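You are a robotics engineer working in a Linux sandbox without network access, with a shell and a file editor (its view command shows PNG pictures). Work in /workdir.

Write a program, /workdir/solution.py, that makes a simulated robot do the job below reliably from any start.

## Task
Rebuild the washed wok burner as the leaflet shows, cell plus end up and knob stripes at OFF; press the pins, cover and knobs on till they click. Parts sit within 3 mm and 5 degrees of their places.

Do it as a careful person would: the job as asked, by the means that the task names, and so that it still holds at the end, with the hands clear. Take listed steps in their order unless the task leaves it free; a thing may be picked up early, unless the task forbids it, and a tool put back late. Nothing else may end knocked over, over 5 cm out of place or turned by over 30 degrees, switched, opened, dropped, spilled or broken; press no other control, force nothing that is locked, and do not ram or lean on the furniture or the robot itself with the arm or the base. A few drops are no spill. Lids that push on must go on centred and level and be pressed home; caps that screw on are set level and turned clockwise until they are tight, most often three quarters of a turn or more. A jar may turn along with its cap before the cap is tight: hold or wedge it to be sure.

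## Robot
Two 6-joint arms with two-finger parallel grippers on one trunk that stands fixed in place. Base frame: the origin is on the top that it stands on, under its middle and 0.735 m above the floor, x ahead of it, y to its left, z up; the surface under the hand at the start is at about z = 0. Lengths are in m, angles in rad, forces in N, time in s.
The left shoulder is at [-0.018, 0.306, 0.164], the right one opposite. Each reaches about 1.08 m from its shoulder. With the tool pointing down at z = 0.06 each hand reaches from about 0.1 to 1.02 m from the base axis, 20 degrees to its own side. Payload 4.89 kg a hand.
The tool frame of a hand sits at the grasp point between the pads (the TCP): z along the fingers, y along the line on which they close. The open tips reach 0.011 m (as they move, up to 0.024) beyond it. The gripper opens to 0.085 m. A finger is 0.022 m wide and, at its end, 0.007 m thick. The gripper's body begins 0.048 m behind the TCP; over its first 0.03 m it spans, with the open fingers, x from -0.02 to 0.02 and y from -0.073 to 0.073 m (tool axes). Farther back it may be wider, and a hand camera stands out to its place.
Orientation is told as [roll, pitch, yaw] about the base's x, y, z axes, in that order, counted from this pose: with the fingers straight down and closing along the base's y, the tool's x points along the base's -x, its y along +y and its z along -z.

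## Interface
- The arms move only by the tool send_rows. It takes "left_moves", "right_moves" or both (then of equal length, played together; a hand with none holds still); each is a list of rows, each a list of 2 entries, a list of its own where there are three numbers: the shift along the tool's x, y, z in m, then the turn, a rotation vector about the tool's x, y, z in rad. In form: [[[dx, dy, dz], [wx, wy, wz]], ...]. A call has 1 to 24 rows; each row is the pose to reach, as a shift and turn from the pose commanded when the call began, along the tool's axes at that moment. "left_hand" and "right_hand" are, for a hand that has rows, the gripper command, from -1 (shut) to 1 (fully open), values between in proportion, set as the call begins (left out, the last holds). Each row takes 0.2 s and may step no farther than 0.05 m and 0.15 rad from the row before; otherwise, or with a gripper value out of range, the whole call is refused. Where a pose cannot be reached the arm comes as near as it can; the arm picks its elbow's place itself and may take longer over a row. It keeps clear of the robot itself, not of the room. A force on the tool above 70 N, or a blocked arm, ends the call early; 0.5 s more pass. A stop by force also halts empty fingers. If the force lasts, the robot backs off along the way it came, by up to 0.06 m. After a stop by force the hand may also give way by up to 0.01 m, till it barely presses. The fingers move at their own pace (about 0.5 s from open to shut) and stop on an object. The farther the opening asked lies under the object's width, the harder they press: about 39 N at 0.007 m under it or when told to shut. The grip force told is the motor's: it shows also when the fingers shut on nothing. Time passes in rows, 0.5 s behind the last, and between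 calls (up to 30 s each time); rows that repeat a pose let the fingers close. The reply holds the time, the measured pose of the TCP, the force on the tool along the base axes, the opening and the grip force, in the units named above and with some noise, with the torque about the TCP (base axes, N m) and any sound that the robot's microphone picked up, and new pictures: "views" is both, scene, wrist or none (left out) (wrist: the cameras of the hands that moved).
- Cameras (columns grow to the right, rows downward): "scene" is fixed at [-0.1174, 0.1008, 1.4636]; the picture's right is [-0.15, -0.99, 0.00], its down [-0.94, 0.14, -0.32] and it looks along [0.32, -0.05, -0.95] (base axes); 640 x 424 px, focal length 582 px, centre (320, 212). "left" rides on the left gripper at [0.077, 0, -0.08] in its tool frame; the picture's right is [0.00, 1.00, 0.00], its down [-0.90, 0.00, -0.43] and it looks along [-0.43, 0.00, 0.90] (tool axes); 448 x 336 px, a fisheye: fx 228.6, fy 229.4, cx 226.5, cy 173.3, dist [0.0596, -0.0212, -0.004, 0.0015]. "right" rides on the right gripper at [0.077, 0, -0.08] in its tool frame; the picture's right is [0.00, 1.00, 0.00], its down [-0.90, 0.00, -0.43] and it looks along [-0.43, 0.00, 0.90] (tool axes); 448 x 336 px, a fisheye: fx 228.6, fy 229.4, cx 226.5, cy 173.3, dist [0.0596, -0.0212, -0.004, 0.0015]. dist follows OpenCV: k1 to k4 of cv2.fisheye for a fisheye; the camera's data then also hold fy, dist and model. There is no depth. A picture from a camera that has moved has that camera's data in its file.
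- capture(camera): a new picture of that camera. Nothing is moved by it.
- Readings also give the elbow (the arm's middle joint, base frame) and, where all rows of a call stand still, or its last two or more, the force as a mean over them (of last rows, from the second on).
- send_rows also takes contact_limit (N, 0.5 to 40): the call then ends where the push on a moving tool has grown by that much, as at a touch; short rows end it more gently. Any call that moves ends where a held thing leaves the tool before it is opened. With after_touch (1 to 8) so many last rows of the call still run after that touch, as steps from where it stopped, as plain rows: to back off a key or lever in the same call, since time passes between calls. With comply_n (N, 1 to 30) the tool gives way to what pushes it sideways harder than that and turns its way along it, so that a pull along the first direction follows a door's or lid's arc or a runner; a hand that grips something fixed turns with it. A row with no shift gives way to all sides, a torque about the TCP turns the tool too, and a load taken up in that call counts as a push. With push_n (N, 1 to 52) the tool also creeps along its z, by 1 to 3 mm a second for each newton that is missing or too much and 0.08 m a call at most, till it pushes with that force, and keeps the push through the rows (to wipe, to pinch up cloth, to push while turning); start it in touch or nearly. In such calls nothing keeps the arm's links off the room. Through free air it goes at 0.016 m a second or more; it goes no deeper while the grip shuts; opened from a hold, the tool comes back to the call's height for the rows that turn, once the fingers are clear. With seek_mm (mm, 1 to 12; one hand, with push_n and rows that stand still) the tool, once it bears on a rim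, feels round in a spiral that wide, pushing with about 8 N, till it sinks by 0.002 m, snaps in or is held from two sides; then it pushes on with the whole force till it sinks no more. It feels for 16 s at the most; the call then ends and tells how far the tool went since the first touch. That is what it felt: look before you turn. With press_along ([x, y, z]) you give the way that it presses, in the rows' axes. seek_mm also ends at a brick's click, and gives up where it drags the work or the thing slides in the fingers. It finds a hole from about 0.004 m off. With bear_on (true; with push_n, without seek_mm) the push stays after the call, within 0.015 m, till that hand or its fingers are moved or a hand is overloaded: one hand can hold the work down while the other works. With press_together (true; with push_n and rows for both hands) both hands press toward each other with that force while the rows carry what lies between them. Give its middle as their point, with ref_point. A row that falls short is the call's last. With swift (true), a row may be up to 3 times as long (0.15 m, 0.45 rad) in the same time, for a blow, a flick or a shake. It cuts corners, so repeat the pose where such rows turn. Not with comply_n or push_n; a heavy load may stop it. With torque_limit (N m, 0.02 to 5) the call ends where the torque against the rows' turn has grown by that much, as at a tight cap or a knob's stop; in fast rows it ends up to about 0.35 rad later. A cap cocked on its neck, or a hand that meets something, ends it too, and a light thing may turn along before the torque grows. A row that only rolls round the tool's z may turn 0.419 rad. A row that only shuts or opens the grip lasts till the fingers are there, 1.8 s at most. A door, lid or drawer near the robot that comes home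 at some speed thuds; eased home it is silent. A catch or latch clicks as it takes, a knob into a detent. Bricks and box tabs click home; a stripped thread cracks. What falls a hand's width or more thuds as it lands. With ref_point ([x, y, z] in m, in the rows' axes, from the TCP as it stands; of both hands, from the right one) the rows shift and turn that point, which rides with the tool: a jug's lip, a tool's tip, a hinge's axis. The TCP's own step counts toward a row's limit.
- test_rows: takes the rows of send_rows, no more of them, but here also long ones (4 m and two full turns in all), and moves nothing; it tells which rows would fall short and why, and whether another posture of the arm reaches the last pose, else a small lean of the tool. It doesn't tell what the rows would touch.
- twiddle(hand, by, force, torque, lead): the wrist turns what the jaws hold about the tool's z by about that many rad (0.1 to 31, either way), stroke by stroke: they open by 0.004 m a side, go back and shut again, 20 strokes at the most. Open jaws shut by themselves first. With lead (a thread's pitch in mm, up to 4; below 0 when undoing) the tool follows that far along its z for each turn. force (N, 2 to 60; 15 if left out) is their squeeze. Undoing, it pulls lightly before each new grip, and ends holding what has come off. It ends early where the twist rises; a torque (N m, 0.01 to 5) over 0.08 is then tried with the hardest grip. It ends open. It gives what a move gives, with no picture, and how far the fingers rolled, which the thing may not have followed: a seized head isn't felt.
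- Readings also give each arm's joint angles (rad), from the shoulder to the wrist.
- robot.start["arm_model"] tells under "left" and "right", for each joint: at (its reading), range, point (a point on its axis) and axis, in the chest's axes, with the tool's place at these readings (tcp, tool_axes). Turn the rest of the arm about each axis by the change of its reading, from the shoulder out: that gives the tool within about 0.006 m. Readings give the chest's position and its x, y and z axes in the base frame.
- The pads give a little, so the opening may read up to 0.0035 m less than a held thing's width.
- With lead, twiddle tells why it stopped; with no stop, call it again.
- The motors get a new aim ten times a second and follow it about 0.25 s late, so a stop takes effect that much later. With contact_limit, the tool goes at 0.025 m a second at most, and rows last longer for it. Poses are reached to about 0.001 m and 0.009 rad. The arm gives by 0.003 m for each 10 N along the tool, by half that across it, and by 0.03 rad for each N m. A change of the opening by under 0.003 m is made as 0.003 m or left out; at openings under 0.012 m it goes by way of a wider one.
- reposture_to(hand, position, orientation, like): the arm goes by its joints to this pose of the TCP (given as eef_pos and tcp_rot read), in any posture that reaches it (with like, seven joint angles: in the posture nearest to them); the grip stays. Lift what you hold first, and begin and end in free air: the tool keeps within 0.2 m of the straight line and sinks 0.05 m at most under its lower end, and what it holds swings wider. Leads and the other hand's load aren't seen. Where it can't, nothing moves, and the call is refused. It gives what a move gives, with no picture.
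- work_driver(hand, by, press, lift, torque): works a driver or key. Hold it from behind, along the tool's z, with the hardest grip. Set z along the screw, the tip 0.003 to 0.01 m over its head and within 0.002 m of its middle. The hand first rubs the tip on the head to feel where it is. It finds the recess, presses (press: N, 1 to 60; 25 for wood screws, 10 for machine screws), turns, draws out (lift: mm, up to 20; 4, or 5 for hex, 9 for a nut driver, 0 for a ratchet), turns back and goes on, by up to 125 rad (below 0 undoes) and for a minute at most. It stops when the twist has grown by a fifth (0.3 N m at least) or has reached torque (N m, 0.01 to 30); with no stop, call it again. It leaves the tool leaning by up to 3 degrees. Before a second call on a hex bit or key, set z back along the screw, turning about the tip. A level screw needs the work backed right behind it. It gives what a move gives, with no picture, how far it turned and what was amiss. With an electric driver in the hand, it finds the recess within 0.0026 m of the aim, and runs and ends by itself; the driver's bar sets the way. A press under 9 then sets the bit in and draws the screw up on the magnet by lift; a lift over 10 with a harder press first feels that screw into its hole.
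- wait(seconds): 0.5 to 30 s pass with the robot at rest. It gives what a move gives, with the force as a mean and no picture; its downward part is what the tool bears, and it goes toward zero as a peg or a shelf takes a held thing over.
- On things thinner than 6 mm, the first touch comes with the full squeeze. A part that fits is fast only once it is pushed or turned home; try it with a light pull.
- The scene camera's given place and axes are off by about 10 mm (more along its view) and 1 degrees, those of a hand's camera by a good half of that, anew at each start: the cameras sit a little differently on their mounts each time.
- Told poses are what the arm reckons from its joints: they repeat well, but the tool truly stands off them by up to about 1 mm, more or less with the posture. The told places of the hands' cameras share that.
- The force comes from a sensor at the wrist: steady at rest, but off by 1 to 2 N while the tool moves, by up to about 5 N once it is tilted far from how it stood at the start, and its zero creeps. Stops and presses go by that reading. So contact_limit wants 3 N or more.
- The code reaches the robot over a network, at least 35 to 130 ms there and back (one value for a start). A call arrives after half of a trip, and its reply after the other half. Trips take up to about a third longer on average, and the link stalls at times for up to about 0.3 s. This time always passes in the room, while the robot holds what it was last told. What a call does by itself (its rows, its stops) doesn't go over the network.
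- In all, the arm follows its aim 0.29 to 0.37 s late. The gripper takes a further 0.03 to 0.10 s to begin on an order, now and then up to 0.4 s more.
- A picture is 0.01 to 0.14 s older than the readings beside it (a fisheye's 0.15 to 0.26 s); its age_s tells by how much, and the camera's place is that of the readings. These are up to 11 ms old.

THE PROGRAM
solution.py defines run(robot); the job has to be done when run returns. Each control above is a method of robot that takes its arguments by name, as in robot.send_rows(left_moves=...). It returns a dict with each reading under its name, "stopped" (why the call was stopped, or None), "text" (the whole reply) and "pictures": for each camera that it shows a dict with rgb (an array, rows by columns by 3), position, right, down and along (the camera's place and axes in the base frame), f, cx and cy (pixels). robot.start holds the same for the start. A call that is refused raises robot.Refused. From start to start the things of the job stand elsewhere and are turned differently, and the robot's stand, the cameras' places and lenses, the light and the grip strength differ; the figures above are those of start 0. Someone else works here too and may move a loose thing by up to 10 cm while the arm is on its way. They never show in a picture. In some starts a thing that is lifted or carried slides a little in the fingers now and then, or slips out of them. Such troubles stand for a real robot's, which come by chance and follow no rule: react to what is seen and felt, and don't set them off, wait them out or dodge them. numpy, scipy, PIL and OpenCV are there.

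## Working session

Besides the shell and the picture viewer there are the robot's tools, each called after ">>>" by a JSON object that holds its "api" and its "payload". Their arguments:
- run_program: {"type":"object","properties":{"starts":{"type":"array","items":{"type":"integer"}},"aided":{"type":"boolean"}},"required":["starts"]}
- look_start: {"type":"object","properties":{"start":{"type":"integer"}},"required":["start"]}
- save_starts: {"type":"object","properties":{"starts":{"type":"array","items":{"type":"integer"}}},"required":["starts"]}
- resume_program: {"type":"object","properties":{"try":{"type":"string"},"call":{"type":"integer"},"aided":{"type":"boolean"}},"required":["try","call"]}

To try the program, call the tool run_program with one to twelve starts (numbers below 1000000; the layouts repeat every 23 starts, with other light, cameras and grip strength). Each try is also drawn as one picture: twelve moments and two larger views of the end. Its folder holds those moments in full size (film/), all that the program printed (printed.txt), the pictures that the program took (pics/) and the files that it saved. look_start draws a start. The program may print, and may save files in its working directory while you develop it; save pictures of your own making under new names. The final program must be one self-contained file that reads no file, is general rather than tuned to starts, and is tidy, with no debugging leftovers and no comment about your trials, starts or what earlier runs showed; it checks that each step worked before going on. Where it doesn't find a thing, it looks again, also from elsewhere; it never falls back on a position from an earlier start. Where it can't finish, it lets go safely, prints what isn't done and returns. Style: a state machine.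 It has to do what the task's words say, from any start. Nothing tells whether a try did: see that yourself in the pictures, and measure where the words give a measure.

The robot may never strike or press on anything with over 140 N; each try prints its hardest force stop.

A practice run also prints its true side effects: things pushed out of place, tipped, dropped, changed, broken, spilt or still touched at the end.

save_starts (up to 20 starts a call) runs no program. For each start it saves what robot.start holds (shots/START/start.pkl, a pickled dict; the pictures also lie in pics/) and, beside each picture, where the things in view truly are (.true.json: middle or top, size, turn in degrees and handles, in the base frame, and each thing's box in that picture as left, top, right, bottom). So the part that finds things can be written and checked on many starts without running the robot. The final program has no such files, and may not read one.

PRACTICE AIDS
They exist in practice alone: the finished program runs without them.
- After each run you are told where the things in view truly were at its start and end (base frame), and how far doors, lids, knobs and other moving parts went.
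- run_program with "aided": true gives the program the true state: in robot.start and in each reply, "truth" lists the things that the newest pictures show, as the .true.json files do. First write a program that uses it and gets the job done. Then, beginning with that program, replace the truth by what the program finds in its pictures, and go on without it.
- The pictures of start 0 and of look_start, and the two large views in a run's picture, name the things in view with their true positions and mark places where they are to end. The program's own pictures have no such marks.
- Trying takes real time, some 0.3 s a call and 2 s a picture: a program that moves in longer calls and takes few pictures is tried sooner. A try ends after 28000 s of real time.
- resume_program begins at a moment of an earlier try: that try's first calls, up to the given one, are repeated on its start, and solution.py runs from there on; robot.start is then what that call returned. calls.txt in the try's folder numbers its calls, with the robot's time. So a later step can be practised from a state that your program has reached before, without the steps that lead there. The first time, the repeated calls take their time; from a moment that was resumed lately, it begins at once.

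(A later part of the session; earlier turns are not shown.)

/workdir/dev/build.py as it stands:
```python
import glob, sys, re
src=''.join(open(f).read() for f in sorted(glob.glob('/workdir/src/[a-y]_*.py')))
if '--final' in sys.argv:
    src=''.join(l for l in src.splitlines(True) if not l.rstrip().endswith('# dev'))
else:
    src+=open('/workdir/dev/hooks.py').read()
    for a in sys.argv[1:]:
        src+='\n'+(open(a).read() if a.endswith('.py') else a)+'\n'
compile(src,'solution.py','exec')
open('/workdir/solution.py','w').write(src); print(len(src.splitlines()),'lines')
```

>>> {"api": "run_program", "payload": {"starts": [5,2]}}

```text
start 5: the program ran to its end; ended at 445 s after 233 calls; force stops 0; side effects: none; picture: runs/010_start5/film.png
truly, at the start (base frame, m): wok burner case middle [0.353, -0.035, 0.05], turned -90.0 degrees; blue drip pan middle [0.395, 0.222, 0.01], turned -90.0 degrees; burner head middle [0.095, 0.141, 0.022], turned 119.0 degrees; brass flame ring middle [0.172, 0.315, 0.008], turned 109.0 degrees; brass centre burner middle [0.328, -0.345, 0.019], turned -90.0 degrees; red cell middle [0.328, -0.395, 0.039], turned -90.0 degrees; wok support arm middle [0.414, -0.244, 0.04], turned 0.0 degrees; wok support arm middle [0.414, -0.292, 0.04], turned 0.0 degrees; wok support arm middle [0.414, -0.34, 0.04], turned 0.0 degrees; wok support arm middle [0.414, -0.388, 0.04], turned 0.0 degrees; wok support arm middle [0.414, -0.436, 0.04], turned 0.0 degrees; chrome bezel middle [0.238, -0.24, 0.02], turned -90.0 degrees; chrome bezel middle [0.238, -0.312, 0.02], turned -90.0 degrees; cell cover middle [0.305, -0.219, 0.019], turned 151.0 degrees; white spark pin middle [0.477, -0.379, 0.03], turned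 0.0 degrees; black gas knob middle [0.238, -0.38, 0.02], turned -55.0 degrees
truly, at the end (base frame, m): wok burner case middle [0.353, -0.035, 0.05], turned -90.0 degrees; blue drip pan middle [0.388, -0.036, 0.08], turned -118.0 degrees; burner head middle [0.388, -0.035, 0.092], turned 137.0 degrees; brass flame ring middle [0.388, -0.035, 0.1], turned 72.0 degrees; brass centre burner middle [0.323, -0.34, 0.019], turned -89.0 degrees; wok support arm middle [0.411, -0.244, 0.04], turned 0.0 degrees; wok support arm middle [0.41, -0.293, 0.04], turned 0.0 degrees; wok support arm middle [0.412, -0.337, 0.04], turned 0.0 degrees; wok support arm middle [0.413, -0.385, 0.04], turned 0.0 degrees; wok support arm middle [0.414, -0.433, 0.04], turned 0.0 degrees; chrome bezel middle [0.237, -0.238, 0.02], turned -89.0 degrees; chrome bezel middle [0.232, -0.31, 0.02], turned -88.0 degrees; cell cover middle [0.236, 0.063, 0.086], turned -174.0 degrees; black gas knob middle [0.231, -0.127, 0.091], turned -74.0 degrees; copper flame sensor middle [0.369, -0.094, 0.093], turned -84.0 degrees; black gas knob middle [0.231, -0.05, 0.091], turned -91.0 degrees
 on the row's line, as far along as the tool got
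    press [ 0.73 -0.12 -5.87] [-2.6 -7.3 20.6] 0.0381  None | right joints allow a turn about the tool's z of: [2.269, -3.665] heard: snap
    press [ 0.93 -0.12 -9.67] [-0.3 -5.2 22.5] 0.0381  None | right joints allow a turn about the tool's z of: [2.269, -3.665]
    -- release 397.9
    open 0.0459 [-0.4 -0.8  1.2] None | right joints allow a turn about the tool's z of: [2.269, -3.665]
    [snap 48 right]
    check [ 0.9   0.01 -1.18] [-0.003 -0.002  0.004] 0.518
    -- choose 402.7
Next: knob
    -- reach 402.7
    plan knob left 3.23
    hold (array([-0.003 ,  0.0017, -0.0328]), array([ 0.2615, -0.0701,  2.6066])) 0.06
    [snap 49 left]
    hover [-1.2  1.7 -0. ] 0.5233
    -- take 415.1
    settle [ 0.63  0.2  -0.18] [ 0.0018  0.0029 -0.0028]
    settle [-0.43 -0.05 -0.11] [0.0034 0.0022 0.006 ]
    down None [0.5946 0.2876 0.4466] [-0.5 -0.2  0.5]
    grip 0.0381 [-0.5  0.1  0.9] 29.3
    lift None 0.0381 [-0.5  0.3 -1. ] [-0.04, -0.09, 0.01]
    -- bring 423.6
    [snap 50 left]
    aim held [-2.45 -0.12 -0.74] [ 0.003 -0.001  0.   ] 0.51 case [ 0.28  0.54 -0.33] [ 0.0006 -0.0007  0.0006] 0.71
    settle [ 0.42 -0.25 -0.32] [ 0.003  -0.0054  0.0039]
    settle [ 0.36 -0.17 -0.31] [ 0.0034  0.0037 -0.0039]
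    [snap 51 left]
    aim held [-0.42 -0.4  -0.46] [ 0.003 -0.    -0.001] 0.51 case [ 0.13  0.42 -0.38] [ 0.0004 -0.0006 -0.0002] 0.67
    settle [-0.28 -0.14 -0.1 ] [ 0.0007 -0.0076  0.0059]
    settle [-0.42 -0.1  -0.07] [ 0.0004  0.0015 -0.0048]
    -- insert 433.2
    in [-0.91 -0.29  2.24] [-0.5 -0.3 -0.1] 0.0375  stopped in row 11 (left hand): the force on the tool changed by as much as was asked; the commanded pose now lies on the row's line, as far along as the tool got | left joints allow a turn about the tool's z of: [1.222, -4.712] stopped in row 11 (left hand): the force on the tool changed by as much as was asked; the commanded pose now lies on the row's line, as far along as the tool got
    press [-1.01 -0.29 -3.16] [-7.   3.4 24.2] 0.0372  None | left joints allow a turn about the tool's z of: [1.222, -4.712] heard: snap
    press [-1.31 -0.39 -3.66] [-8.7  5.6 24.6] 0.0372  None | left joints allow a turn about the tool's z of: [1.222, -4.712]
    -- release 440.4
    open 0.0459 [-0.7  0.  -0.1] None | left joints allow a turn about the tool's z of: [1.222, -4.712]
    [snap 52 left]
    check [-0.3   0.14 -2.89] [-0.002  0.002 -0.022] 0.6608
    -- choose 445.4
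cpu 46.199202984

start 2: the program ran to its end; ended at 737 s after 417 calls; force stops 0; side effects: none; picture: runs/010_start2/film.png
truly, at the start (base frame, m): wok burner case middle [0.308, -0.13, 0.05], turned -96.0 degrees; blue drip pan middle [0.415, 0.175, 0.01], turned -96.0 degrees; burner head middle [0.186, 0.143, 0.022], turned -81.0 degrees; brass flame ring middle [0.186, 0.3, 0.008], turned -24.0 degrees; brass centre burner middle [0.31, -0.363, 0.019], turned -112.0 degrees; red cell middle [0.328, -0.495, 0.039], turned -90.0 degrees; wok support arm middle [0.414, -0.344, 0.04], turned 0.0 degrees; wok support arm middle [0.414, -0.392, 0.04], turned 0.0 degrees; wok support arm middle [0.414, -0.44, 0.04], turned 0.0 degrees; wok support arm middle [0.414, -0.488, 0.04], turned 0.0 degrees; wok support arm middle [0.414, -0.536, 0.04], turned 0.0 degrees; chrome bezel middle [0.238, -0.34, 0.02], turned -90.0 degrees; chrome bezel middle [0.238, -0.412, 0.02], turned -90.0 degrees; cell cover middle [0.595, -0.555, 0.011], turned -85.0 degrees; white spark pin middle [0.298, -0.538, 0.03], turned -152.0 degrees; black gas knob middle [0.238, -0.48, 0.02], turned -55.0 degrees
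truly, at the end (base frame, m): wok burner case middle [0.308, -0.13, 0.05], turned -96.0 degrees; blue drip pan middle [0.344, -0.135, 0.08], turned -145.0 degrees; burner head middle [0.343, -0.135, 0.092], turned -124.0 degrees; brass flame ring middle [0.343, -0.135, 0.1], turned -77.0 degrees; brass centre burner middle [0.343, -0.134, 0.117], turned -60.0 degrees; wok support arm middle [0.261, -0.181, 0.102], turned -150.0 degrees; wok support arm middle [0.362, -0.226, 0.102], turned -78.0 degrees; wok support arm middle [0.274, -0.071, 0.102], turned 138.0 degrees; wok support arm middle [0.382, -0.048, 0.102], turned 66.0 degrees; wok support arm middle [0.437, -0.145, 0.102], turned -6.0 degrees; chrome bezel middle [0.185, -0.131, 0.075], turned -54.0 degrees; chrome bezel middle [0.177, -0.209, 0.075], turned -95.0 degrees; cell cover middle [0.202, -0.02, 0.086], turned -8.0 degrees; white spark pin middle [0.298, -0.538, 0.03], turned -152.0 degrees; black gas knob middle [0.177, -0.208, 0.091], turned -96.0 degrees; copper flame sensor middle [0.318, -0.19, 0.093], turned -56.0 degrees
 0.55   0.14 -11.11] [-0.4 -2.9 21.5] 0.0381  None | right joints allow a turn about the tool's z of: [5.236, -0.698] head pan, tilt: [-0.267, 1.101]
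    -- release 690.7
    open 0.0459 [-0.4 -1.3  0.9] None | right joints allow a turn about the tool's z of: [5.236, -0.698] head pan, tilt: [-0.267, 1.101]
    [snap 81 right]
    check [ 0.23  0.04 -1.85] [0.001 0.002 0.002] 0.6817
    -- choose 696.4
Next: knob
    -- reach 696.4
    plan knob right 2.91
    hold (array([-0.0072, -0.0019, -0.0336]), array([-0.0524,  0.3977,  0.2583])) 0.06
    [snap 82 right]
    hover [-0.2 -0.2 -0. ] 0.8095
    -- take 704.4
    settle [-0.53 -0.73  0.02] [ 0.0063 -0.005  -0.0032]
    settle [ 0.2  -0.15  0.23] [-0.0092 -0.003   0.0005]
    down None [-0.5018 -0.3943 -0.6109] [-0.9 -1.5 -0.1]
    grip 0.0375 [-0.4 -1.9  0. ] 23.3
    lift None 0.0375 [-1.3 -2.  -1.1] [0.22, -0.13, -0.08]
    -- bring 713.5
    [snap 83 right]
    aim held [ 0.3   0.3  -0.34] [-0.002 -0.001 -0.001] 0.62 case [0.53 0.39 0.36] [-0.0003  0.0002  0.0004] 0.8
    settle [-0.35 -0.02 -0.2 ] [ 0.0032 -0.0004 -0.0038]
    settle [ 0.88 -0.39  0.1 ] [-0.0002 -0.0005  0.0045]
    [snap 84 right]
    aim held [-0.09 -0.49 -0.28] [ 0.    -0.001 -0.001] 0.64 case [ 0.52 -0.49  0.08] [-0.0003 -0.0001 -0.0029] 0.67
    settle [-0.27  0.1   0.55] [0.0034 0.0006 0.0021]
    settle [-0.1  -0.14 -0.36] [-0.004   0.0026 -0.0016]
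    -- insert 724.1
    in [ 0.43 -0.29 -0.09] [-0.9 -1.3  0.6] 0.0375  stopped in row 12 (right hand): the force on the tool changed by as much as was asked; the commanded pose now lies on the row's line, as far along as the tool got | right joints allow a turn about the tool's z of: [2.443, -3.491] head pan, tilt: [-0.267, 1.101] stopped in row 12 (right hand): the force on the tool changed by as much as was asked; the commanded pose now lies on the row's line, as far along as the tool got
    press [ 0.43  0.01 -2.09] [-5.3 -2.5 21.5] 0.0375  None | right joints allow a turn about the tool's z of: [2.443, -3.491] head pan, tilt: [-0.267, 1.101] heard: snap
    press [ 0.43  0.01 -2.09] [-6.6 -2.3 24.5] 0.0375  None | right joints allow a turn about the tool's z of: [2.443, -3.491] head pan, tilt: [-0.267, 1.101]
    -- release 731.8
    open 0.0464 [ 0.  -1.3  0.3] None | right joints allow a turn about the tool's z of: [2.443, -3.491] head pan, tilt: [-0.267, 1.101]
    [snap 85 right]
    check [ 0.02 -0.34 -2.92] [0.    0.    0.005] 0.7039
    -- choose 737.3
cpu 66.899569854
```

```bash
cd /workdir
sed -e 's/stopped in row \([0-9]*\) ([a-z]* hand): the force on the tool changed[^|]*|/TOUCH\1 |/' -e 's/[a-z]* joints allow a turn about the tool.s z of: \[[^]]*\]//' -e 's/head pan, tilt: \[[^]]*\]//' -e 's/stopped in row .*as far along as the tool got//' runs/010_start2/printed.txt | grep -v -E "settle|snap [0-9]|^    --|hold " | cut -c1-260
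```

```text
    look left [ 0.29 -0.2   0.25] 2.38 23.7
    look left [ 0.17 -0.06  0.24] 0.75 11.3
    look left [ 0.43 -0.2   0.23] 0.53 7.1
    look left [0.41 0.18 0.17] 19.98 454.8
    look left [0.48 0.36 0.18] 12.54 342.3
    look left [0.25 0.26 0.21] 7.18 275.8
    look left [ 0.5  -0.03  0.2 ] 6.59 228.8
    look left [ 0.13 -0.01  0.19] 2.93 186.2
    look left [0.42 0.3  0.19] 3.51 155.9
    look right [ 0.42 -0.14  0.27] 0.04 1.9
    look right [ 0.18 -0.22  0.23] 0.03 1.1
    look right [ 0.32 -0.21  0.25] 0.02 0.7
    look right [ 0.54 -0.62  0.18] 17.85 364.8
    look right [ 0.25 -0.61  0.2 ] 13.47 261.6
    look right [ 0.61 -0.43  0.17] 4.64 180.5
    look right [ 0.3  -0.55  0.18] 4.66 149.4
    look right [-0.14 -0.38  0.16] 2.53 117.0
    look right [ 0.61 -0.14  0.21] 1.64 101.4
    look right [ 0.57 -0.67  0.21] 2.13 88.2
    look right [-0.02 -0.69  0.2 ] 1.26 69.7
    flame ring 0.94 [186. 300.   8.] 0.0 TAKEN
    drip pan 0.81 [415. 174.  10.] 0.0 TAKEN
    centre burner 0.79 [ 310. -364.   19.] 0.0 TAKEN
    cell 0.73 [ 327. -496.   39.] 0.0 TAKEN
    copper flame sensor 0.62 [ 509. -516.   22.] 0.0 TAKEN
    centre burner 0.27 [160. 317.  10.] 0.17 
    copper flame sensor 0.26 [ 316. -335.   34.] 0.89 
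    flame ring 0.25 [100. 287.   8.] 0.0 
    centre burner 0.23 [223. 286.  10.] 0.0 
    flame ring 0.23 [ 349. -354.   16.] 0.0 
    flame ring 0.23 [ 313. -335.   16.] 0.0 
    copper flame sensor 0.23 [ 320. -384.   32.] 0.77 
    centre burner 0.21 [206. 248.  10.] 0.0 
    centre burner 0.2 [233. 270.  10.] 0.0 
    flame ring 0.19 [ 302. -337.   16.] 0.0 
    cell cover 0.89 [ 594. -555.   10.] 0.0 TAKEN
    knob 0.85 [ 298. -614.   12.] 0.0 TAKEN
    knob 0.85 [ 238. -480.   20.] 0.0 TAKEN
    support arm 0.8 [ 413. -536.   40.] 0.0 TAKEN
    bezel 0.79 [ 238. -341.   20.] 0.0 TAKEN
    support arm 0.79 [ 413. -488.   40.] 0.0 TAKEN
    bezel 0.78 [ 238. -413.   20.] 0.0 TAKEN
    burner head 0.78 [187. 142.  22.] 0.0 TAKEN
    support arm 0.76 [ 413. -440.   40.] 0.0 TAKEN
    support arm 0.76 [ 414. -345.   40.] 0.0 TAKEN
    support arm 0.67 [ 413. -393.   40.] 0.0 TAKEN
    cell cover 0.6 [ 238. -412.   18.] 0.11 
    cell cover 0.58 [ 238. -340.   19.] 0.17 
    support arm 0.48 [-68.  73.   0.] 1.63 
    bezel 0.45 [ 594. -555.   11.] 0.18 
    support arm 0.43 [571. 365.  42.] 0.02 
    burner head 0.4 [189. 297.  22.] 0.0 
    bezel 0.38 [ 300. -620.    4.] 0.0 
    support arm 0.37 [ 731. -420.   23.] 0.63 
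    bezel 0.35 [191. 291.   4.] 0.0 
    bezel 0.35 [ 243. -483.   13.] 0.0 
    support arm 0.34 [ 714. -701.   20.] 1.05 
    support arm 0.33 [ 731. -462.   24.] 0.62 
    support arm 0.32 [ -30. -836.   16.] 0.49 
    bezel 0.28 [ 331. -505.   13.] 0.0 
    burner head 0.26 [ 236. -326.   37.] 0.0 
    burner head 0.22 [ 312. -348.   30.] 0.0 
    burner head 0.2 [ 232. -405.   25.] 0.15 
    cell cover 0.19 [ 296. -617.   10.] 0.0 
    cell cover 0.17 [ 240. -481.   18.] 0.0 
    knob 0.12 [ 232. -345.   11.] 0.29 
    knob 0.1 [ 235. -411.   18.] 0.27 
    knob 0.09 [186. 143.  12.] 0.0 
    knob -0.02 [ 424. -542.   20.] 0.0 
    white spark pin 0.51 [564. 272.  28.] 1.33 
    white spark pin 0.35 [556. 214.  38.] 0.48 
    white spark pin 0.32 [ 320. -370.   15.] 1.35 
    white spark pin 0.28 [ 251. -477.   30.] 0.0 
    white spark pin 0.26 [ 316. -335.   34.] 0.89 
    white spark pin 0.23 [ 314. -376.   25.] 1.42 
    white spark pin 0.22 [ 372. -281.   87.] 0.89 
case [ 0.3422 -0.135   0.    ] -0.11090838758061189 walls -0.8420000000000003 0.5680000000000001 0.7460000000000001 cpu 51.364229183
   drip pan (array([415.5, 174.4,  10. ]), 0.0)
   white spark pin None
   copper flame sensor (array([ 509.4, -516.3,   21.5]), 0.0)
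   burner head (array([186.6, 142.3,  22. ]), 0.0)
   flame ring (array([186.3, 299.9,   8. ]), 0.0)
   centre burner (array([ 309.6, -363.8,   18.5]), 0.0)
   support arm (array([ 413.3, -536.1,   39.8]), 0.0)
   support arm (array([ 413.4, -488.3,   39.8]), 0.0)
   support arm (array([ 413.4, -440.4,   39.8]), 0.0)
   support arm (array([ 413.9, -344.9,   39.8]), 0.0)
   support arm (array([ 413.2, -392.6,   39.8]), 0.0)
   cell (array([ 327.5, -495.6,   38.5]), 0.0)
   cell cover (array([ 593.8, -555.4,   10.1]), 0.0)
   bezel (array([ 237.9, -341.1,   19.5]), 0.0)
   bezel (array([ 237.7, -413.2,   19.5]), 0.0)
   knob (array([ 297.7, -614.3,   12. ]), 0.0)
   knob (array([ 237.6, -480.2,   20. ]), 0.0)
Next: drip pan
    plan drip pan right 1.35
    hover [-0.9 -0.4  0. ] 0.788
    down None [-0.4628 -0.1103  0.0504] [-0.1 -1.1 -0.2]
    grip 0.0051 [-0.3 -0.7  0. ] 22.0
    lift None 0.0051 [-0.4 -0.6 -2.2] [-0.02, -0.06, -0.01]
    aim held [ 0.86 -1.32 -0.9 ] [-0.016 -0.005  0.   ] 0.84 case [ 0.04  0.7  -0.23] [0.0004 0.0008 0.0013] 0.88
    aim held [ 0.36 -0.37 -0.38] [-0.003 -0.002 -0.   ] 0.87 case [ 0.15  0.16 -0.33] [0.0007 0.0009 0.0012] 0.88
    in [ 0.61 -0.36 -0.13] [ 0.2 -0.9  0.5] 0.0051  TOUCH20 |   
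    open 0.0119 [ 0.6 -0.4 -0.8] None |  
    check [ 0.76  1.1  -0.67] [0.002 0.002 0.004] 0.9114
Next: white spark pin
Trouble: not found
Next: copper flame sensor
    plan copper flame sensor right 1.81
    hover [-0.1  0.7  0. ] 0.6198
    down None [-0.4991  0.1379 -0.    ] [ 0.4 -1.1 -0.1]
    grip 0.0119 [-0.2 -0.8  0.4] 23.7
    lift None 0.0119 [-0.2 -0.9 -1. ] [0.1, -0.01, -0.01]
    aim held [-0.46  0.08  0.18] [-0.002 -0.004 -0.   ] 0.52 case [ 0.19  0.23 -0.23] [-0.0002  0.0009  0.0018] 0.87
    aim held [-0.24  0.37  0.16] [-0.002 -0.001  0.   ] 0.41 case [-0.14  0.34 -0.03] [-0.0002  0.0008  0.0018] 0.85
    in [-0.47 -0.14  7.35] [-1.  -0.8  1. ] 0.0119  TOUCH7 |   
    seek [-0.27  0.26 -3.25] [-0.4 -1.1  2.2] 0.0119  stopped in row 3 (right hand): it sank and bears again, or is held from two sides; the commanded pose is now the measured one |  the right tool went since the first touch: [-0.0001, 0.0006, -0.01]  heard: s
    press [-0.07  0.36 -3.45] [-6.4 -2.9 24. ] 0.0119  None |  
    press [-0.07  0.36 -3.45] [-7.2 -3.  26.6] 0.0119  None |  
    open 0.0208 [-0.4 -0.7  0.7] None |  
    check [ 0.39  0.04 -0.72] [0.    0.002 0.   ] 0.5707
Next: burner head
    plan burner head right 0.09
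    hover [-0.7 -0.  -0. ] 0.6978
    down None [ 0.1826  0.3644 -0.1775] [ 0.1 -1.3  0. ]
    grip 0.0348 [-0.1 -0.9 -0.3] 23.7
    lift None 0.0348 [-0.1 -0.8 -3. ] [0.11, 0.0, 0.01]
    aim held [ 0.25 -0.51  0.25] [-0.002 -0.008  0.001] 0.76 case [-0.29  0.3  -0.07] [0.0008 0.001  0.0011] 0.8
    aim held [0.21 0.23 0.15] [-0.001  0.003  0.001] 0.77 case [-0.06 -0.03 -0.12] [0.0003 0.0008 0.0012] 0.82
    in [-0.23 -0.26  0.02] [-0.3 -1.1 -2. ] 0.0348  TOUCH19 |   
    open 0.0435 [-0.5 -1.   0.3] None |  
    check [ 0.27 -0.41  0.62] [-0.003  0.002  0.001] 0.7369
Next: flame ring
    plan flame ring right 5.15
    hover [-0.9  0.1  0. ] 0.8492
    down None [ 0.1715 -0.402   0.8384] [-0.6 -0.7 -0.1]
    grip 0.0173 [-0.4 -0.8  0.7] 24.2
    lift None 0.0173 [-0.3 -0.8 -2.5] [0.06, -0.1, 0.0]
    aim held [0.06 0.83 0.37] [ 0.001  0.001 -0.   ] 0.79 case [-0.05  0.19 -0.12] [-0.0002  0.0011  0.0021] 0.78
    aim held [-0.22 -0.05 -0.28] [-0.002  0.    -0.   ] 0.82 case [-0.12  0.49 -0.1 ] [-0.0011  0.0007  0.0023] 0.79
    in [-0.35 -0.64 -0.06] [-0.7 -0.9 -1.9] 0.0173  TOUCH7 |   
    open 0.024 [-0.7 -1.1  0.4] None |  
    check [-0.09 -0.32 -0.09] [-0.006  0.001 -0.007] 0.8141
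Next: centre burner
    plan centre burner right 2.94
    hover [-0.6  0.6  0. ] 0.7831
    down None [ 0.1244 -0.0402  0.2597] [ 0.4 -0.4  0.2]
    grip 0.04 [ 0.1 -0.7  0.4] 23.7
    lift None 0.04 [-0.7 -1.1 -1.1] [0.14, -0.06, -0.01]
    aim held [-0.11  0.25  0.59] [-0.004  0.001 -0.   ] 0.61 case [0.09 0.02 0.06] [-0.0004 -0.      0.0011] 0.86
    aim held [0.01 0.16 0.21] [-0.001  0.001 -0.   ] 0.57 case [0.26 0.32 0.11] [-0.0001  0.      0.0007] 0.87
    in [0.14 0.06 0.3 ] [ 0.  -0.5  0.1] 0.04  TOUCH9 |   
    open 0.0489 [-0.1 -0.6 -0.2] None |  
    check [0.41 0.01 0.86] [-0.     0.001  0.001] 0.7929
Next: support arm
    plan support arm right 0.89
    hover [-0.1  0.   0. ] 0.7164
    down None [ 0.3209  0.3278 -0.011 ] [-0.4 -1.1  0.4]
    grip 0.0059 [-0.5 -1.2 -0.2] 23.7
    lift None 0.0059 [-1.1 -0.7 -1.6] [0.08, -0.12, 0.01]
    aim held [ 0.31 -0.87 -0.  ] [-0.     0.     0.002] 0.59 case [ 0.09  0.26 -0.18] [-0.0004  0.0006  0.0006] 0.82
    aim held [-0.01  0.12 -0.09] [-0.002 -0.    -0.001] 0.7 case [ 0.08  0.25 -0.27] [-0.0001  0.0007  0.0007] 0.87
    in [ 0.07  0.36 -1.15] [-0.4 -1.   0.8] 0.0059  TOUCH18 |   
    open 0.014 [-0.4 -1.4  0.6] None |  
    check [ 0.36  0.33 -1.5 ] [-0.003  0.001  0.   ] 0.6956
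Next: support arm
    plan support arm right 0.34
    hover [-0.2  0.1  0. ] 0.7466
    down None [-0.4062  0.2063 -0.7096] [-0.4 -0.9  0.2]
    grip 0.0059 [-0.9 -1.2  0.4] 23.5
    lift None 0.0059 [ 0.  -0.9 -1.3] [0.12, 0.01, 0.01]
    aim held [ 0.17  0.25 -0.01] [ 0.002 -0.    -0.001] 0.48 case [ 0.01 -0.05 -0.06] [0.0001 0.0006 0.001 ] 0.78
    aim held [-0.27  0.05 -0.02] [ 0.001 -0.    -0.002] 0.48 case [-0.14  0.07 -0.06] [-0.0004  0.0006  0.0008] 0.79
    in [ 0.49  0.42 -1.4 ] [ 0.  -0.9  0.3] 0.0059  TOUCH19 |   
    open 0.014 [-0.1 -1.  -0.1] None |  
    check [ 0.27 -0.3  -0.6 ] [-0.004  0.001  0.005] 0.5467
Next: support arm
    plan support arm right 0.45
    hover [-0.2  0.3 -0. ] 0.7684
    down None [-0.1723  0.063  -0.2104] [ 0.1 -1.1  0.3]
    grip 0.0059 [-0.3 -0.9  0.8] 23.7
    lift None 0.0059 [-0.2 -0.8 -1.6] [0.1, -0.02, 0.01]
    aim held [ 0.89  0.75 -0.05] [ 0.002 -0.    -0.   ] 0.51 case [-0.23  0.26 -0.53] [ 0.0003  0.0002 -0.0005] 0.86
    aim held [-0.18  0.03 -0.1 ] [ 0.    -0.     0.002] 0.53 case [-0.1  -0.09 -0.04] [-0.0003  0.0005  0.0008] 0.82
    in [ 0.46  0.35 -1.62] [-0.4 -0.6  0.3] 0.0059  TOUCH18 |   
    open 0.014 [-0.4 -0.5  0.2] None |  
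    check [-0.   -0.39 -2.36] [-0.001  0.     0.001] 0.5579
Next: support arm
    plan support arm left 2.53
    hover [0.8 0.5 0. ] 0.6483
    down None [-0.2121  0.3418 -0.6114] [0.1 0.4 0.6]
    grip 0.0059 [0.  1.1 0.5] 23.6
    lift None 0.0059 [-0.5  0.1 -2. ] [-0.02, -0.09, 0.0]
    aim held [-0.24 -0.12 -0.07] [ 0.001 -0.    -0.   ] 0.55 case [ 1.34  0.58 -0.14] [-0.0001 -0.0003  0.0021] 0.78
    aim held [-0.16  0.01 -0.05] [ 0.001  0.    -0.001] 0.46 case [1.22 0.36 0.01] [-0.0002 -0.0006  0.0022] 0.77
    in [-0.33  0.42 -1.59] [ 0.  -0.1  0.6] 0.0059  TOUCH19 |   
    open 0.014 [0.3 0.1 0.1] None |  
    check [-0.25  0.63 -2.31] [-0.002 -0.     0.006] 0.6693
Next: support arm
    plan support arm right 1.67
    hover [-0.2  0.1  0. ] 0.7261
    down None [ 0.4606 -0.0382  0.29  ] [-0.6 -1.5  0.4]
    grip 0.0059 [-0.4 -1.2  0.7] 23.7
    lift None 0.0059 [-0.8 -1.3 -1.8] [0.17, -0.09, 0.01]
    aim held [ 0.68  0.06 -0.03] [0.002 0.    0.002] 0.6 case [ 0.3   0.36 -0.27] [-0.0001 -0.0001  0.0021] 0.91
    aim held [ 0.11 -0.2  -0.03] [0.002 0.    0.001] 0.59 case [ 0.17  0.38 -0.04] [-0.     -0.0001  0.0017] 0.86
    in [-0.14 -0.03 -1.74] [ 0.  -1.2  0.6] 0.0059  TOUCH18 |   
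    open 0.014 [ 0.1 -1.2  0.3] None |  
    check [-0.22 -0.09 -1.68] [-0.006 -0.     0.008] 0.5951
Next: cell
    plan cell right 1.76
    hover [0.3 0.1 0. ] 0.796
    down None [-0.052   0.4332  0.3016] [-0.5 -1.6 -0.5]
    grip 0.0327 [-0.5 -1.5  0. ] 23.8
    lift None 0.0327 [ 0.  -0.6 -1.1] [0.04, 0.03, 0.01]
    aim held [-0.76  0.96  0.08] [ 0.002  0.006 -0.   ] 0.61 case [ 0.37 -0.43  0.19] [ 0.      0.0004 -0.0002] 0.82
    aim held [ 0.23 -0.06 -0.07] [ 0.001  0.    -0.   ] 0.72 case [ 0.29 -0.03  0.15] [ 0.      0.0002 -0.0007] 0.77
    in [-0.48  0.37  2.92] [ 0.1 -0.9  1.1] 0.0327  TOUCH2 |   
    open 0.0408 [-0.3 -0.9  0.4] None |  
    check [ 0.96 -0.21  4.08] [-0.     0.003 -0.002] 0.6152
Next: cell cover
    plan cell cover right 0.87
    hover [ 0.3 -0.   0. ] 0.7319
    down None [0.0783 0.6701 0.5044] [-0.2 -1.2  0.7]
    grip 0.0429 [-0.4 -1.   1. ] 23.7
    lift None 0.0429 [-0.3 -1.3 -0.1] [0.17, -0.01, 0.0]
    aim held [-0.54  0.83  0.64] [-0.001  0.001  0.   ] 0.52 case [ 0.32 -0.16  0.23] [-0.0003  0.0005 -0.0002] 0.78
    aim held [0.35 0.74 0.67] [-0.001  0.     0.   ] 0.65 case [ 0.15 -0.17  0.23] [-0.0002  0.0004 -0.001 ] 0.72
    in [-0.12  0.42  6.55] [-1.2 -0.1  0.4] 0.0429  TOUCH9 |   
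    press [ 0.38 -0.08 -2.75] [-4.1 -5.5 19.9] 0.0429  None |   heard: snap
    press [ 0.48 -0.08 -7.65] [-5.8 -7.3 24.8] 0.0429  None |  
    open 0.0516 [-0.5 -1.   0.3] None |  
    check [0.74 0.17 6.05] [-0.     0.001  0.   ] 0.6409
Next: bezel
    plan bezel left 5.13
    hover [ 1.   0.5 -0. ] 0.7485
    down None [ 0.4645 -0.697   0.0414] [0.  0.1 0.4]
    grip 0.0481 [-0.1  0.   0.5] 24.0
    lift None 0.0481 [ 0.   0.4 -0.4] [-0.06, -0.03, 0.02]
    aim held [0.13 0.26 0.26] [-0.001 -0.005 -0.   ] 0.8 case [1.15 0.53 0.36] [-0.0001 -0.0001  0.002 ] 0.78
    aim held [0.04 0.08 0.11] [-0.    -0.002 -0.   ] 0.69 case [1.3  0.49 0.27] [-0.0003 -0.0003  0.0011] 0.78
    in [ 0.2   0.33 -0.35] [-0.1 -0.7  0.7] 0.0481  TOUCH9 |   
    open 0.0567 [-0.2  0.   0.1] None |  
    check [1.3  0.04 0.55] [-0. -0. -0.] 0.7804
Next: bezel
    plan bezel left 8.36
    hover [ 0.8  0.2 -0. ] 0.8079
    down None [-0.2463  0.0635  0.9523] [-0.2 -0.1  0.3]
    grip 0.0481 [-0.1  0.   0.6] 23.6
    lift None 0.0481 [0.1 0.3 0. ] [-0.02, 0.02, 0.05]
    aim held [ 0.31 -0.57 -0.01] [ 0.001 -0.001  0.   ] 0.68 case [ 1.29  0.23 -0.08] [ 0.0002 -0.0005  0.0017] 0.76
    aim held [-0.34  0.32  0.1 ] [-0.004 -0.002 -0.   ] 0.64 case [ 1.14  0.5  -0.  ] [ 0.0003 -0.      0.002 ] 0.74
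    in [ 0.01 -0.15 -0.16] [-0.3  0.2  0.9] 0.0481  TOUCH9 |   
    open 0.0567 [-0.2  0.2  0.3] None |  
    check [ 1.19  0.08 -1.04] [-0.002  0.002 -0.001] 0.7546
Next: knob
    plan knob right 1.72
    hover [ 0.3  1.  -0. ] 0.7358
    down None [ 0.5415 -0.1261  0.1873] [-0.3 -0.9  0.1]
    grip 0.0381 [ 0.  -0.3  3.5] 23.4
    lift None 0.0381 [-0.6 -0.9 -0.6] [0.1, -0.06, 0.0]
    aim held [-0.82 -0.73 -0.91] [-0.003  0.     0.002] 0.6 case [ 0.15 -0.16 -0.07] [-0.0002  0.     -0.    ] 0.78
    aim held [-0.52  0.01 -0.5 ] [-0.     0.002  0.   ] 0.69 case [ 0.31 -0.16  0.03] [0.     0.0005 0.0007] 0.78
    in [-0.45 -0.16 -0.41] [-0.4 -0.7  0.8] 0.0381  TOUCH12 |   
    press [ 0.15  0.34 -6.41] [-3.2 -1.6 21.7] 0.0381  None |   heard: snap
    press [  0.55   0.14 -11.11] [-0.4 -2.9 21.5] 0.0381  None |  
    open 0.0459 [-0.4 -1.3  0.9] None |  
    check [ 0.23  0.04 -1.85] [0.001 0.002 0.002] 0.6817
Next: knob
    plan knob right 2.91
    hover [-0.2 -0.2 -0. ] 0.8095
    down None [-0.5018 -0.3943 -0.6109] [-0.9 -1.5 -0.1]
    grip 0.0375 [-0.4 -1.9  0. ] 23.3
    lift None 0.0375 [-1.3 -2.  -1.1] [0.22, -0.13, -0.08]
    aim held [ 0.3   0.3  -0.34] [-0.002 -0.001 -0.001] 0.62 case [0.53 0.39 0.36] [-0.0003  0.0002  0.0004] 0.8
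    aim held [-0.09 -0.49 -0.28] [ 0.    -0.001 -0.001] 0.64 case [ 0.52 -0.49  0.08] [-0.0003 -0.0001 -0.0029] 0.67
    in [ 0.43 -0.29 -0.09] [-0.9 -1.3  0.6] 0.0375  TOUCH12 |   
    press [ 0.43  0.01 -2.09] [-5.3 -2.5 21.5] 0.0375  None |   heard: snap
    press [ 0.43  0.01 -2.09] [-6.6 -2.3 24.5] 0.0375  None |  
    open 0.0464 [ 0.  -1.3  0.3] None |  
    check [ 0.02 -0.34 -2.92] [0.    0.    0.005] 0.7039
cpu 66.899569854
```

View /workdir/runs/010_start2/film.png

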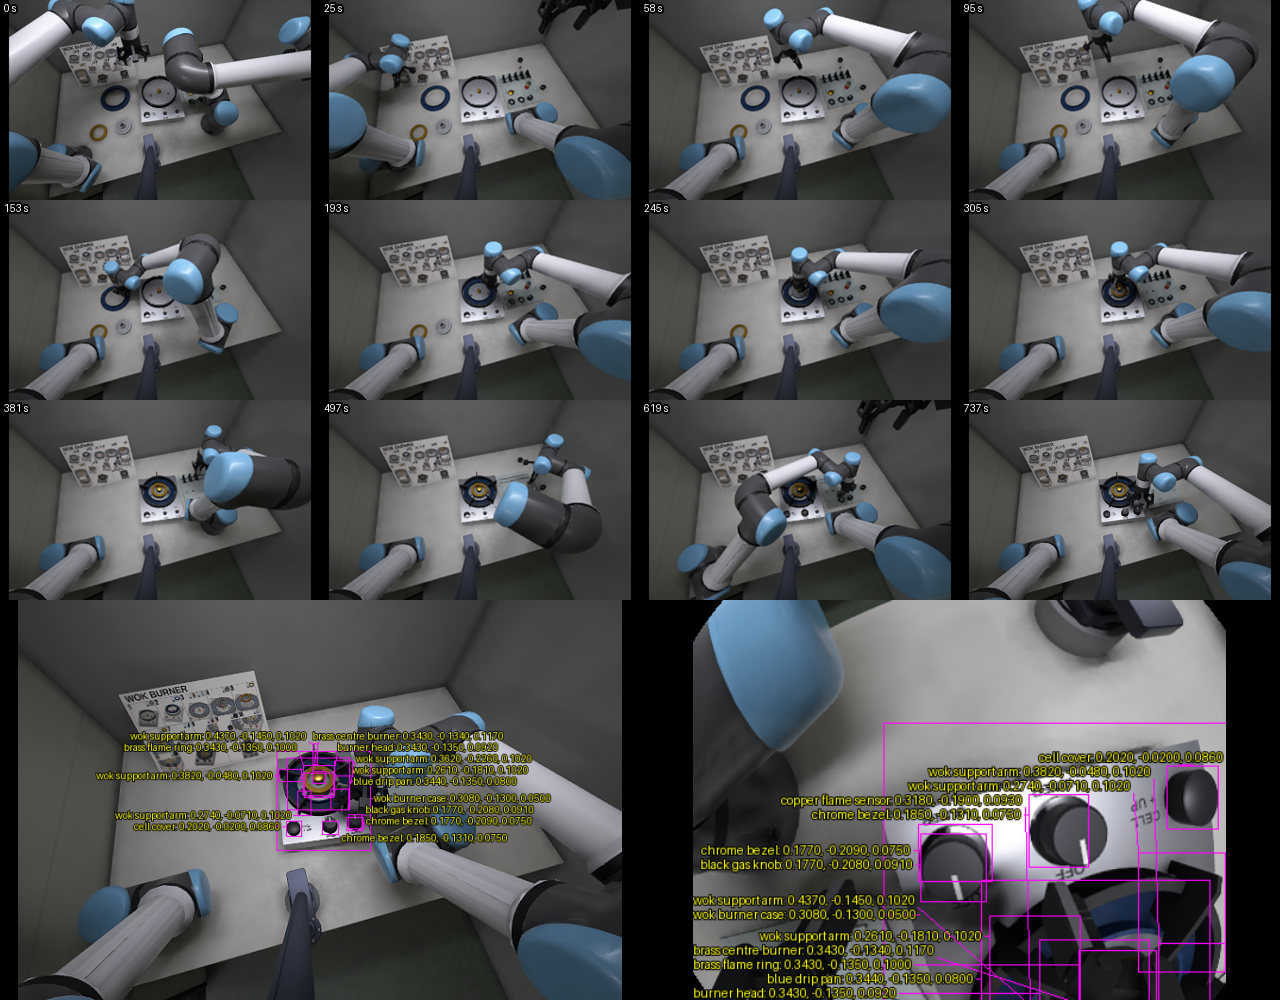

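```bash
cd /workdir && ls -la --time-style=full-iso runs/010_start2 runs/010_start5 solution.py | cut -c23-; cat > dev/log.sh <<'E'
#!/bin/bash
sed -e 's/stopped in row \([0-9]*\) ([a-z]* hand): the force on the tool changed[^|]*|/TOUCH\1 |/' -e 's/[a-z]* joints allow a turn about the tool.s z of: \[[^]]*\]//' -e 's/head pan, tilt: \[[^]]*\]//' -e 's/stopped in row .*as far along as the tool got//' /workdir/runs/$1/printed.txt
E
chmod +x dev/log.sh; dev/log.sh 010_start5 | grep -v -E "settle|snap [0-9]|^    --|hold |look |down None|lift None|open 0" | cut -c1-300; grep -h settle runs/010_start2/printed.txt | head -24
```

```text
nt 75371 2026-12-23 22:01:40.927085570 +0000 solution.py



ent     4096 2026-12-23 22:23:13.516501950 +0000 .
ent     4096 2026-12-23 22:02:26.720442345 +0000 ..
ent     8854 1970-01-01 00:00:00.000000000 +0000 calls.txt
ent     4096 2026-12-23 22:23:13.484501948 +0000 film
ent  1405942 1970-01-01 00:00:00.000000000 +0000 film.png
ent    12288 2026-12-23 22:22:36.902977067 +0000 pics
ent    34625 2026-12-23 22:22:36.952500202 +0000 printed.txt
ent 19054349 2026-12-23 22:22:36.964500202 +0000 shots.pkl
ent    75371 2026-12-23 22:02:25.893471385 +0000 solution.py



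ent     4096 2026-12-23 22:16:03.744481404 +0000 .
ent     4096 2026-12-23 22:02:26.720442345 +0000 ..
ent     4871 1970-01-01 00:00:00.000000000 +0000 calls.txt
ent     4096 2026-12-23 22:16:03.720481403 +0000 film
ent  1399453 1970-01-01 00:00:00.000000000 +0000 film.png
ent     4096 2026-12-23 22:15:21.936084287 +0000 pics
ent    20688 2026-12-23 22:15:21.980479407 +0000 printed.txt
ent 11642537 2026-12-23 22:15:21.996479408 +0000 shots.pkl
ent    75371 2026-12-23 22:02:26.728392869 +0000 solution.py
    flame ring 0.89 [173. 315.   8.] 0.0 TAKEN
    drip pan 0.77 [395. 222.  10.] 0.0 TAKEN
    cell 0.58 [ 328. -394.   38.] 0.07 TAKEN
    copper flame sensor 0.56 [ 461. -487.   22.] 0.0 TAKEN
    centre burner 0.47 [ 328. -344.   19.] 0.04 
    centre burner 0.3 [202. 325.  11.] 0.0 
    copper flame sensor 0.29 [ 319. -398.   21.] 0.0 
    centre burner 0.29 [192. 290.  16.] 0.04 
    flame ring 0.24 [ 87. 325.   8.] 0.0 
    flame ring 0.21 [149. 231.   8.] 0.0 
    centre burner 0.21 [141. 314.  18.] 0.16 
    flame ring 0.2 [ 298. -345.    8.] 0.0 
    flame ring 0.2 [ 304. -354.    8.] 0.0 
    centre burner 0.2 [168. 258.  10.] 0.0 
    knob 0.79 [ 282. -512.   12.] 0.0 TAKEN
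    cell cover 0.72 [ 305. -219.   19.] 0.05 TAKEN
    knob 0.71 [ 238. -379.   20.] 0.08 TAKEN
    support arm 0.66 [ 195. -734.   44.] 0.18 TAKEN
    burner head 0.65 [ 95. 141.  22.] 0.0 TAKEN
    support arm 0.63 [511. -19.  40.] 0.0 
    support arm 0.53 [503.  -9.  26.] 0.46 
    support arm 0.51 [ -35. -738.   26.] 0.56 
    cell cover 0.47 [ 237. -239.   16.] 0.07 
    burner head 0.45 [ 95. 144.  22.] 0.0 
    support arm 0.45 [518.  41.  39.] 0.12 
    support arm 0.45 [ 54. 658.  26.] 0.5 
    cell cover 0.43 [ 236. -373.   16.] 0.04 
    support arm 0.42 [ 26. 662.  21.] 0.57 
    burner head 0.4 [172. 313.  22.] 0.0 
    bezel 0.39 [ 324. -338.   12.] 0.15 
    support arm 0.39 [ -68. -172.   22.] 0.79 
    bezel 0.38 [ 277. -509.    5.] 0.0 
    bezel 0.32 [ 324. -402.   12.] 0.41 
    bezel 0.32 [ 305. -215.   10.] 0.21 
    bezel 0.31 [ 240. -243.    8.] 0.17 
    bezel 0.3 [ 233. -382.    5.] 0.0 
    support arm 0.27 [-29. 139.  24.] 0.67 
    burner head 0.27 [172. 309.  20.] 0.01 
    burner head 0.25 [154. 305.  22.] 0.0 
    knob 0.14 [ 304. -218.   19.] 0.15 
    cell cover 0.14 [ 281. -515.   10.] 0.0 
    knob 0.1 [ 242. -387.   12.] 0.0 
    knob 0.1 [ 233. -239.   12.] 0.0 
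    knob 0.05 [ 75. 489.  12.] 0.0 
    cell cover 0.03 [ 240. -386.   17.] 0.22 
    white spark pin 0.4 [ 90. 128.  22.] 0.0 
    white spark pin 0.35 [560. 295.  41.] 0.5 
    white spark pin 0.34 [ -44. -740.   20.] 0.46 
    white spark pin 0.33 [-57.  -5.  20.] 0.34 
    white spark pin 0.14 [-65. 105.  14.] 0.92 
case [ 0.388  -0.0349  0.    ] -0.0009769863182217354 walls -0.7420000000000002 0.6720000000000002 0.7460000000000001 cpu 39.403161009
   drip pan (array([395.3, 222.2,  10. ]), 0.0)
   white spark pin None
   copper flame sensor (array([ 461.4, -486.7,   21.5]), 0.0)
   burner head (array([ 95.5, 140.9,  22. ]), 0.0)
   flame ring (array([172.7, 315.1,   8. ]), 0.0)
   centre burner None
   support arm (array([ 194.6, -734. ,   44. ]), 0.18)
   support arm None
   support arm None
   support arm None
   support arm None
   cell (array([ 328.3, -393.5,   38.3]), 0.07)
   cell cover (array([ 305.3, -218.6,   19.4]), 0.05)
   bezel None
   bezel None
   knob (array([ 282.1, -512.3,   12. ]), 0.0)
   knob (array([ 238.3, -379. ,   19.6]), 0.08)
Next: drip pan
    plan drip pan right 1.17
    hover [ 0.1 -0.4  0. ] 0.7541
    grip 0.0048 [ 1.3 -0.3 -0.1] 27.6
    aim held [ 1.7   1.9  -0.09] [0.006 0.001 0.   ] 0.71 case [0.36 0.09 0.06] [ 0.0007  0.0011 -0.0006] 0.8
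    aim held [-0.29 -0.16 -0.16] [-0.002  0.007 -0.   ] 0.67 case [ 0.42 -0.09  0.33] [-0.0002  0.0004 -0.0011] 0.75
    in [-0.33  0.14 -0.42] [-0.5 -1.1  0.7] 0.0048  TOUCH20 |  
    check [0.62 0.03 0.11] [-0.005 -0.002  0.009] 0.8009
Next: white spark pin
Trouble: not found
Next: copper flame sensor
    plan copper flame sensor right 1.8
    hover [-0.1 -0.6 -0. ] 0.5757
    grip 0.012 [ 0.9 -0.2  0.2] 29.7
    aim held [ 0.44 -0.63  0.14] [0.001 0.001 0.   ] 0.3 case [0.16 0.21 0.15] [0.0002 0.0016 0.0026] 0.83
    aim held [-0.17  0.2   0.  ] [ 0.001 -0.     0.   ] 0.35 case [0.35 0.57 0.42] [-0.0008  0.0013  0.0022] 0.81
    in [ 0.11 -0.79  7.65] [ 0.9 -0.2  0.5] 0.012  TOUCH7 |  
    seek [ 1.31 -1.09 -4.45] [ 0.5 -1.3  1.3] 0.012  stopped in row 3 (right hand): it sank and bears again, or is held from two sides; the commanded pose is now the measured one |  the right tool went since the first touch: [0.001, -0.0003, -0.0087] heard: snap stopped in row 3 (right hand): it san
    press [ 1.51 -0.99 -4.75] [-5.3 -4.5 24.1] 0.012  None | 
    press [ 1.51 -0.99 -4.75] [-5.  -4.5 24.2] 0.0117  None | 
    check [ 0.42 -0.23  1.33] [-0.002  0.    -0.   ] 0.5348
Next: burner head
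    plan burner head left 1.06
    hover [-0.  -0.3  0. ] 0.7146
    grip 0.0348 [ 0.2 -0.1  0. ] 29.4
    aim held [0.22 1.09 0.63] [ 0.004  0.003 -0.   ] 0.75 case [ 0.27  0.44 -0.36] [-0.0002 -0.0002  0.0008] 0.83
    aim held [-0.28  0.12 -0.1 ] [-0.004  0.001 -0.   ] 0.73 case [ 0.17  0.31 -0.37] [ 0.0003 -0.0008  0.0004] 0.83
    in [0.72 0.53 1.09] [ 0.1  0.1 -2.3] 0.0348  TOUCH18 |  
    check [ 0.45 -0.09  0.12] [-0.003  0.001  0.006] 0.7224
Next: flame ring
    plan flame ring right 6.35
    hover [-0.4  0.6 -0. ] 0.7847
    grip 0.0171 [ 0.2 -0.4  1.2] 29.6
    aim held [0.54 0.51 0.32] [-0.001  0.006 -0.   ] 0.8 case [0.15 0.55 0.05] [0.0011 0.0021 0.0019] 0.75
    aim held [0.17 0.05 0.31] [ 0.     0.001 -0.   ] 0.83 case [0.1  0.72 0.23] [0.0001 0.0012 0.0025] 0.77
    in [ 0.13 -0.54 -0.13] [ 0.5 -0.5 -0.8] 0.0171  TOUCH7 |  
    check [0.28 0.15 0.4 ] [-0.004 -0.003 -0.004] 0.7343
Next: centre burner
Trouble: not found
Next: support arm
    plan support arm None inf
Trouble: no grip
Next: support arm
Trouble: not found
Next: support arm
Trouble: not found
Next: support arm
Trouble: not found
Next: support arm
Trouble: not found
Next: cell
    plan cell right 1.81
    hover [-0.2 -0.7  0. ] 0.4553
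    grip 0.0327 [ 0.6 -1.3  0. ] 30.1
    aim held [-1.06 -1.   -0.16] [-0.007  0.001 -0.   ] 0.37 case [0.47 0.26 0.06] [0.0001 0.0008 0.0006] 0.79
    aim held [ 0.52 -0.63 -0.28] [-0.01   0.004 -0.   ] 0.44 case [0.63 0.35 0.19] [-0.0003  0.0001  0.0006] 0.72
    in [-0.8  -0.08 47.07] [-0.6 -0.7 -1.1] 0.0327  TOUCH4 |  
    seek [ 0.4  -1.08  1.97] [-1.3  2.6  8.1] 0.0324  None |  the right tool went since the first touch: [0.0007, -0.0012, -0.0006]
    check [-0.42  0.17  3.22] [-0.001 -0.002  0.002] 0.6313
Next: cell cover
    plan cell cover right 1.14
    hover [-0.1  0.1 -0. ] 0.7519
    grip 0.0423 [-3.1  1.2 18.3] 29.7
    aim held [ 0.16 -2.19 -0.21] [ 0.001 -0.001  0.   ] 0.21 case [0.2  0.29 0.39] [-0.     -0.0002 -0.0006] 0.75
    aim held [-0.82 -2.8  -0.66] [-0.002 -0.    -0.   ] 0.42 case [-0.18  0.45  0.39] [-0.0002  0.0006  0.0003] 0.8
    in [-0.    0.21 12.89] [ 0.  -2.2  2.9] 0.0423  TOUCH5 |  
    seek [ 0.9  -4.09  8.69] [ 1.3 -1.6 -1.3] 0.0423  stopped in row 3 (right hand): it sank and bears again, or is held from two sides; the commanded pose is now the measured one |  the right tool went since the first touch: [0.0008, -0.0043, -0.0039] heard: snap stopped in row 3 (right hand): it s
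    press [ 1.   -4.09  8.69] [-0.3 -9.  23.5] 0.0423  None | 
    press [ 1.   -4.09  8.59] [-1.3 -9.  25.7] 0.0423  None | 
    check [0.01 0.23 5.14] [ 0. -0.  0.] 0.6095
Next: bezel
Trouble: not found
Next: bezel
Trouble: not found
Next: knob
    plan knob right 1.26
    hover [-0.1  0.3 -0. ] 0.7361
    grip 0.0381 [ 0.2 -1.3  0.2] 29.4
    aim held [-0.27  0.94 -0.39] [-0.004 -0.001  0.002] 0.54 case [0.52 0.39 0.04] [ 0.0001 -0.      0.0027] 0.69
    aim held [ 0.51 -0.24  0.25] [ 0. -0. -0.] 0.54 case [0.68 0.67 0.02] [-0.0001  0.0001  0.0039] 0.59
    in [-0.07 -0.02  0.53] [ 0.1 -0.6  1.4] 0.0381  TOUCH12 |  
    press [ 0.73 -0.12 -5.87] [-2.6 -7.3 20.6] 0.0381  None |  heard: snap
    press [ 0.93 -0.12 -9.67] [-0.3 -5.2 22.5] 0.0381  None | 
    check [ 0.9   0.01 -1.18] [-0.003 -0.002  0.004] 0.518
Next: knob
    plan knob left 3.23
    hover [-1.2  1.7 -0. ] 0.5233
    grip 0.0381 [-0.5  0.1  0.9] 29.3
    aim held [-2.45 -0.12 -0.74] [ 0.003 -0.001  0.   ] 0.51 case [ 0.28  0.54 -0.33] [ 0.0006 -0.0007  0.0006] 0.71
    aim held [-0.42 -0.4  -0.46] [ 0.003 -0.    -0.001] 0.51 case [ 0.13  0.42 -0.38] [ 0.0004 -0.0006 -0.0002] 0.67
    in [-0.91 -0.29  2.24] [-0.5 -0.3 -0.1] 0.0375  TOUCH11 |  
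    press [-1.01 -0.29 -3.16] [-7.   3.4 24.2] 0.0372  None |  heard: snap
    press [-1.31 -0.39 -3.66] [-8.7  5.6 24.6] 0.0372  None | 
    check [-0.3   0.14 -2.89] [-0.002  0.002 -0.022] 0.6608
cpu 46.199202984
    settle [-0.46 -0.01  0.35] [ 0.002   0.003  -0.0007]
    settle [-0.26 -0.12  0.55] [-0.003  -0.003  -0.0007]
    settle [-0.52  0.11  0.36] [-0.0075 -0.0021  0.0013]
    settle [ 0.48  0.14 -0.34] [0.0015 0.0039 0.0002]
    settle [-0.76  0.04 -0.53] [ 0.0022 -0.0047  0.0002]
    settle [0.67 0.03 0.07] [-0.0028  0.0003  0.0002]
    settle [ 0.18 -0.13 -0.7 ] [-0.002  -0.002  -0.0089]
    settle [0.11 0.18 0.3 ] [0.003  0.009  0.0081]
    settle [-0.24  0.61  0.09] [-0.0036 -0.0038 -0.0022]
    settle [0.49 0.17 0.09] [ 0.0084 -0.0018 -0.0022]
    settle [-0.98  0.03 -0.44] [ 0.0014  0.0032 -0.0002]
    settle [ 0.46  0.15 -0.35] [ 0.0014  0.0032 -0.0002]
    settle [-0.43  0.39  0.12] [-0.002  -0.002   0.0051]
    settle [-0.12 -0.48  0.02] [-0.001  -0.002  -0.0039]
    settle [ 0.31 -0.05 -0.48] [-0.0035  0.0025  0.0002]
    settle [ 0.31 -0.04 -0.38] [-0.0035  0.0025  0.0002]
    settle [ 0.01 -0.71  0.22] [0.0031 0.0018 0.0007]
    settle [ 0.3   0.19 -0.79] [0.0031 0.0018 0.0007]
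    settle [ 0.09  0.68 -0.46] [-0.002  -0.     -0.0034]
    settle [-0.21 -0.07  0.64] [ 0.005  -0.002   0.0036]
    settle [-0.06 -0.21  0.34] [ 0.0001  0.0011 -0.0009]
    settle [ 0.01  0.01 -0.16] [ 0.0001  0.0011 -0.0009]
    settle [-0.2   0.31 -0.45] [-0.0001 -0.0013 -0.0012]
    settle [ 0.02 -0.47  0.44] [-0.0001 -0.0013 -0.0012]
```

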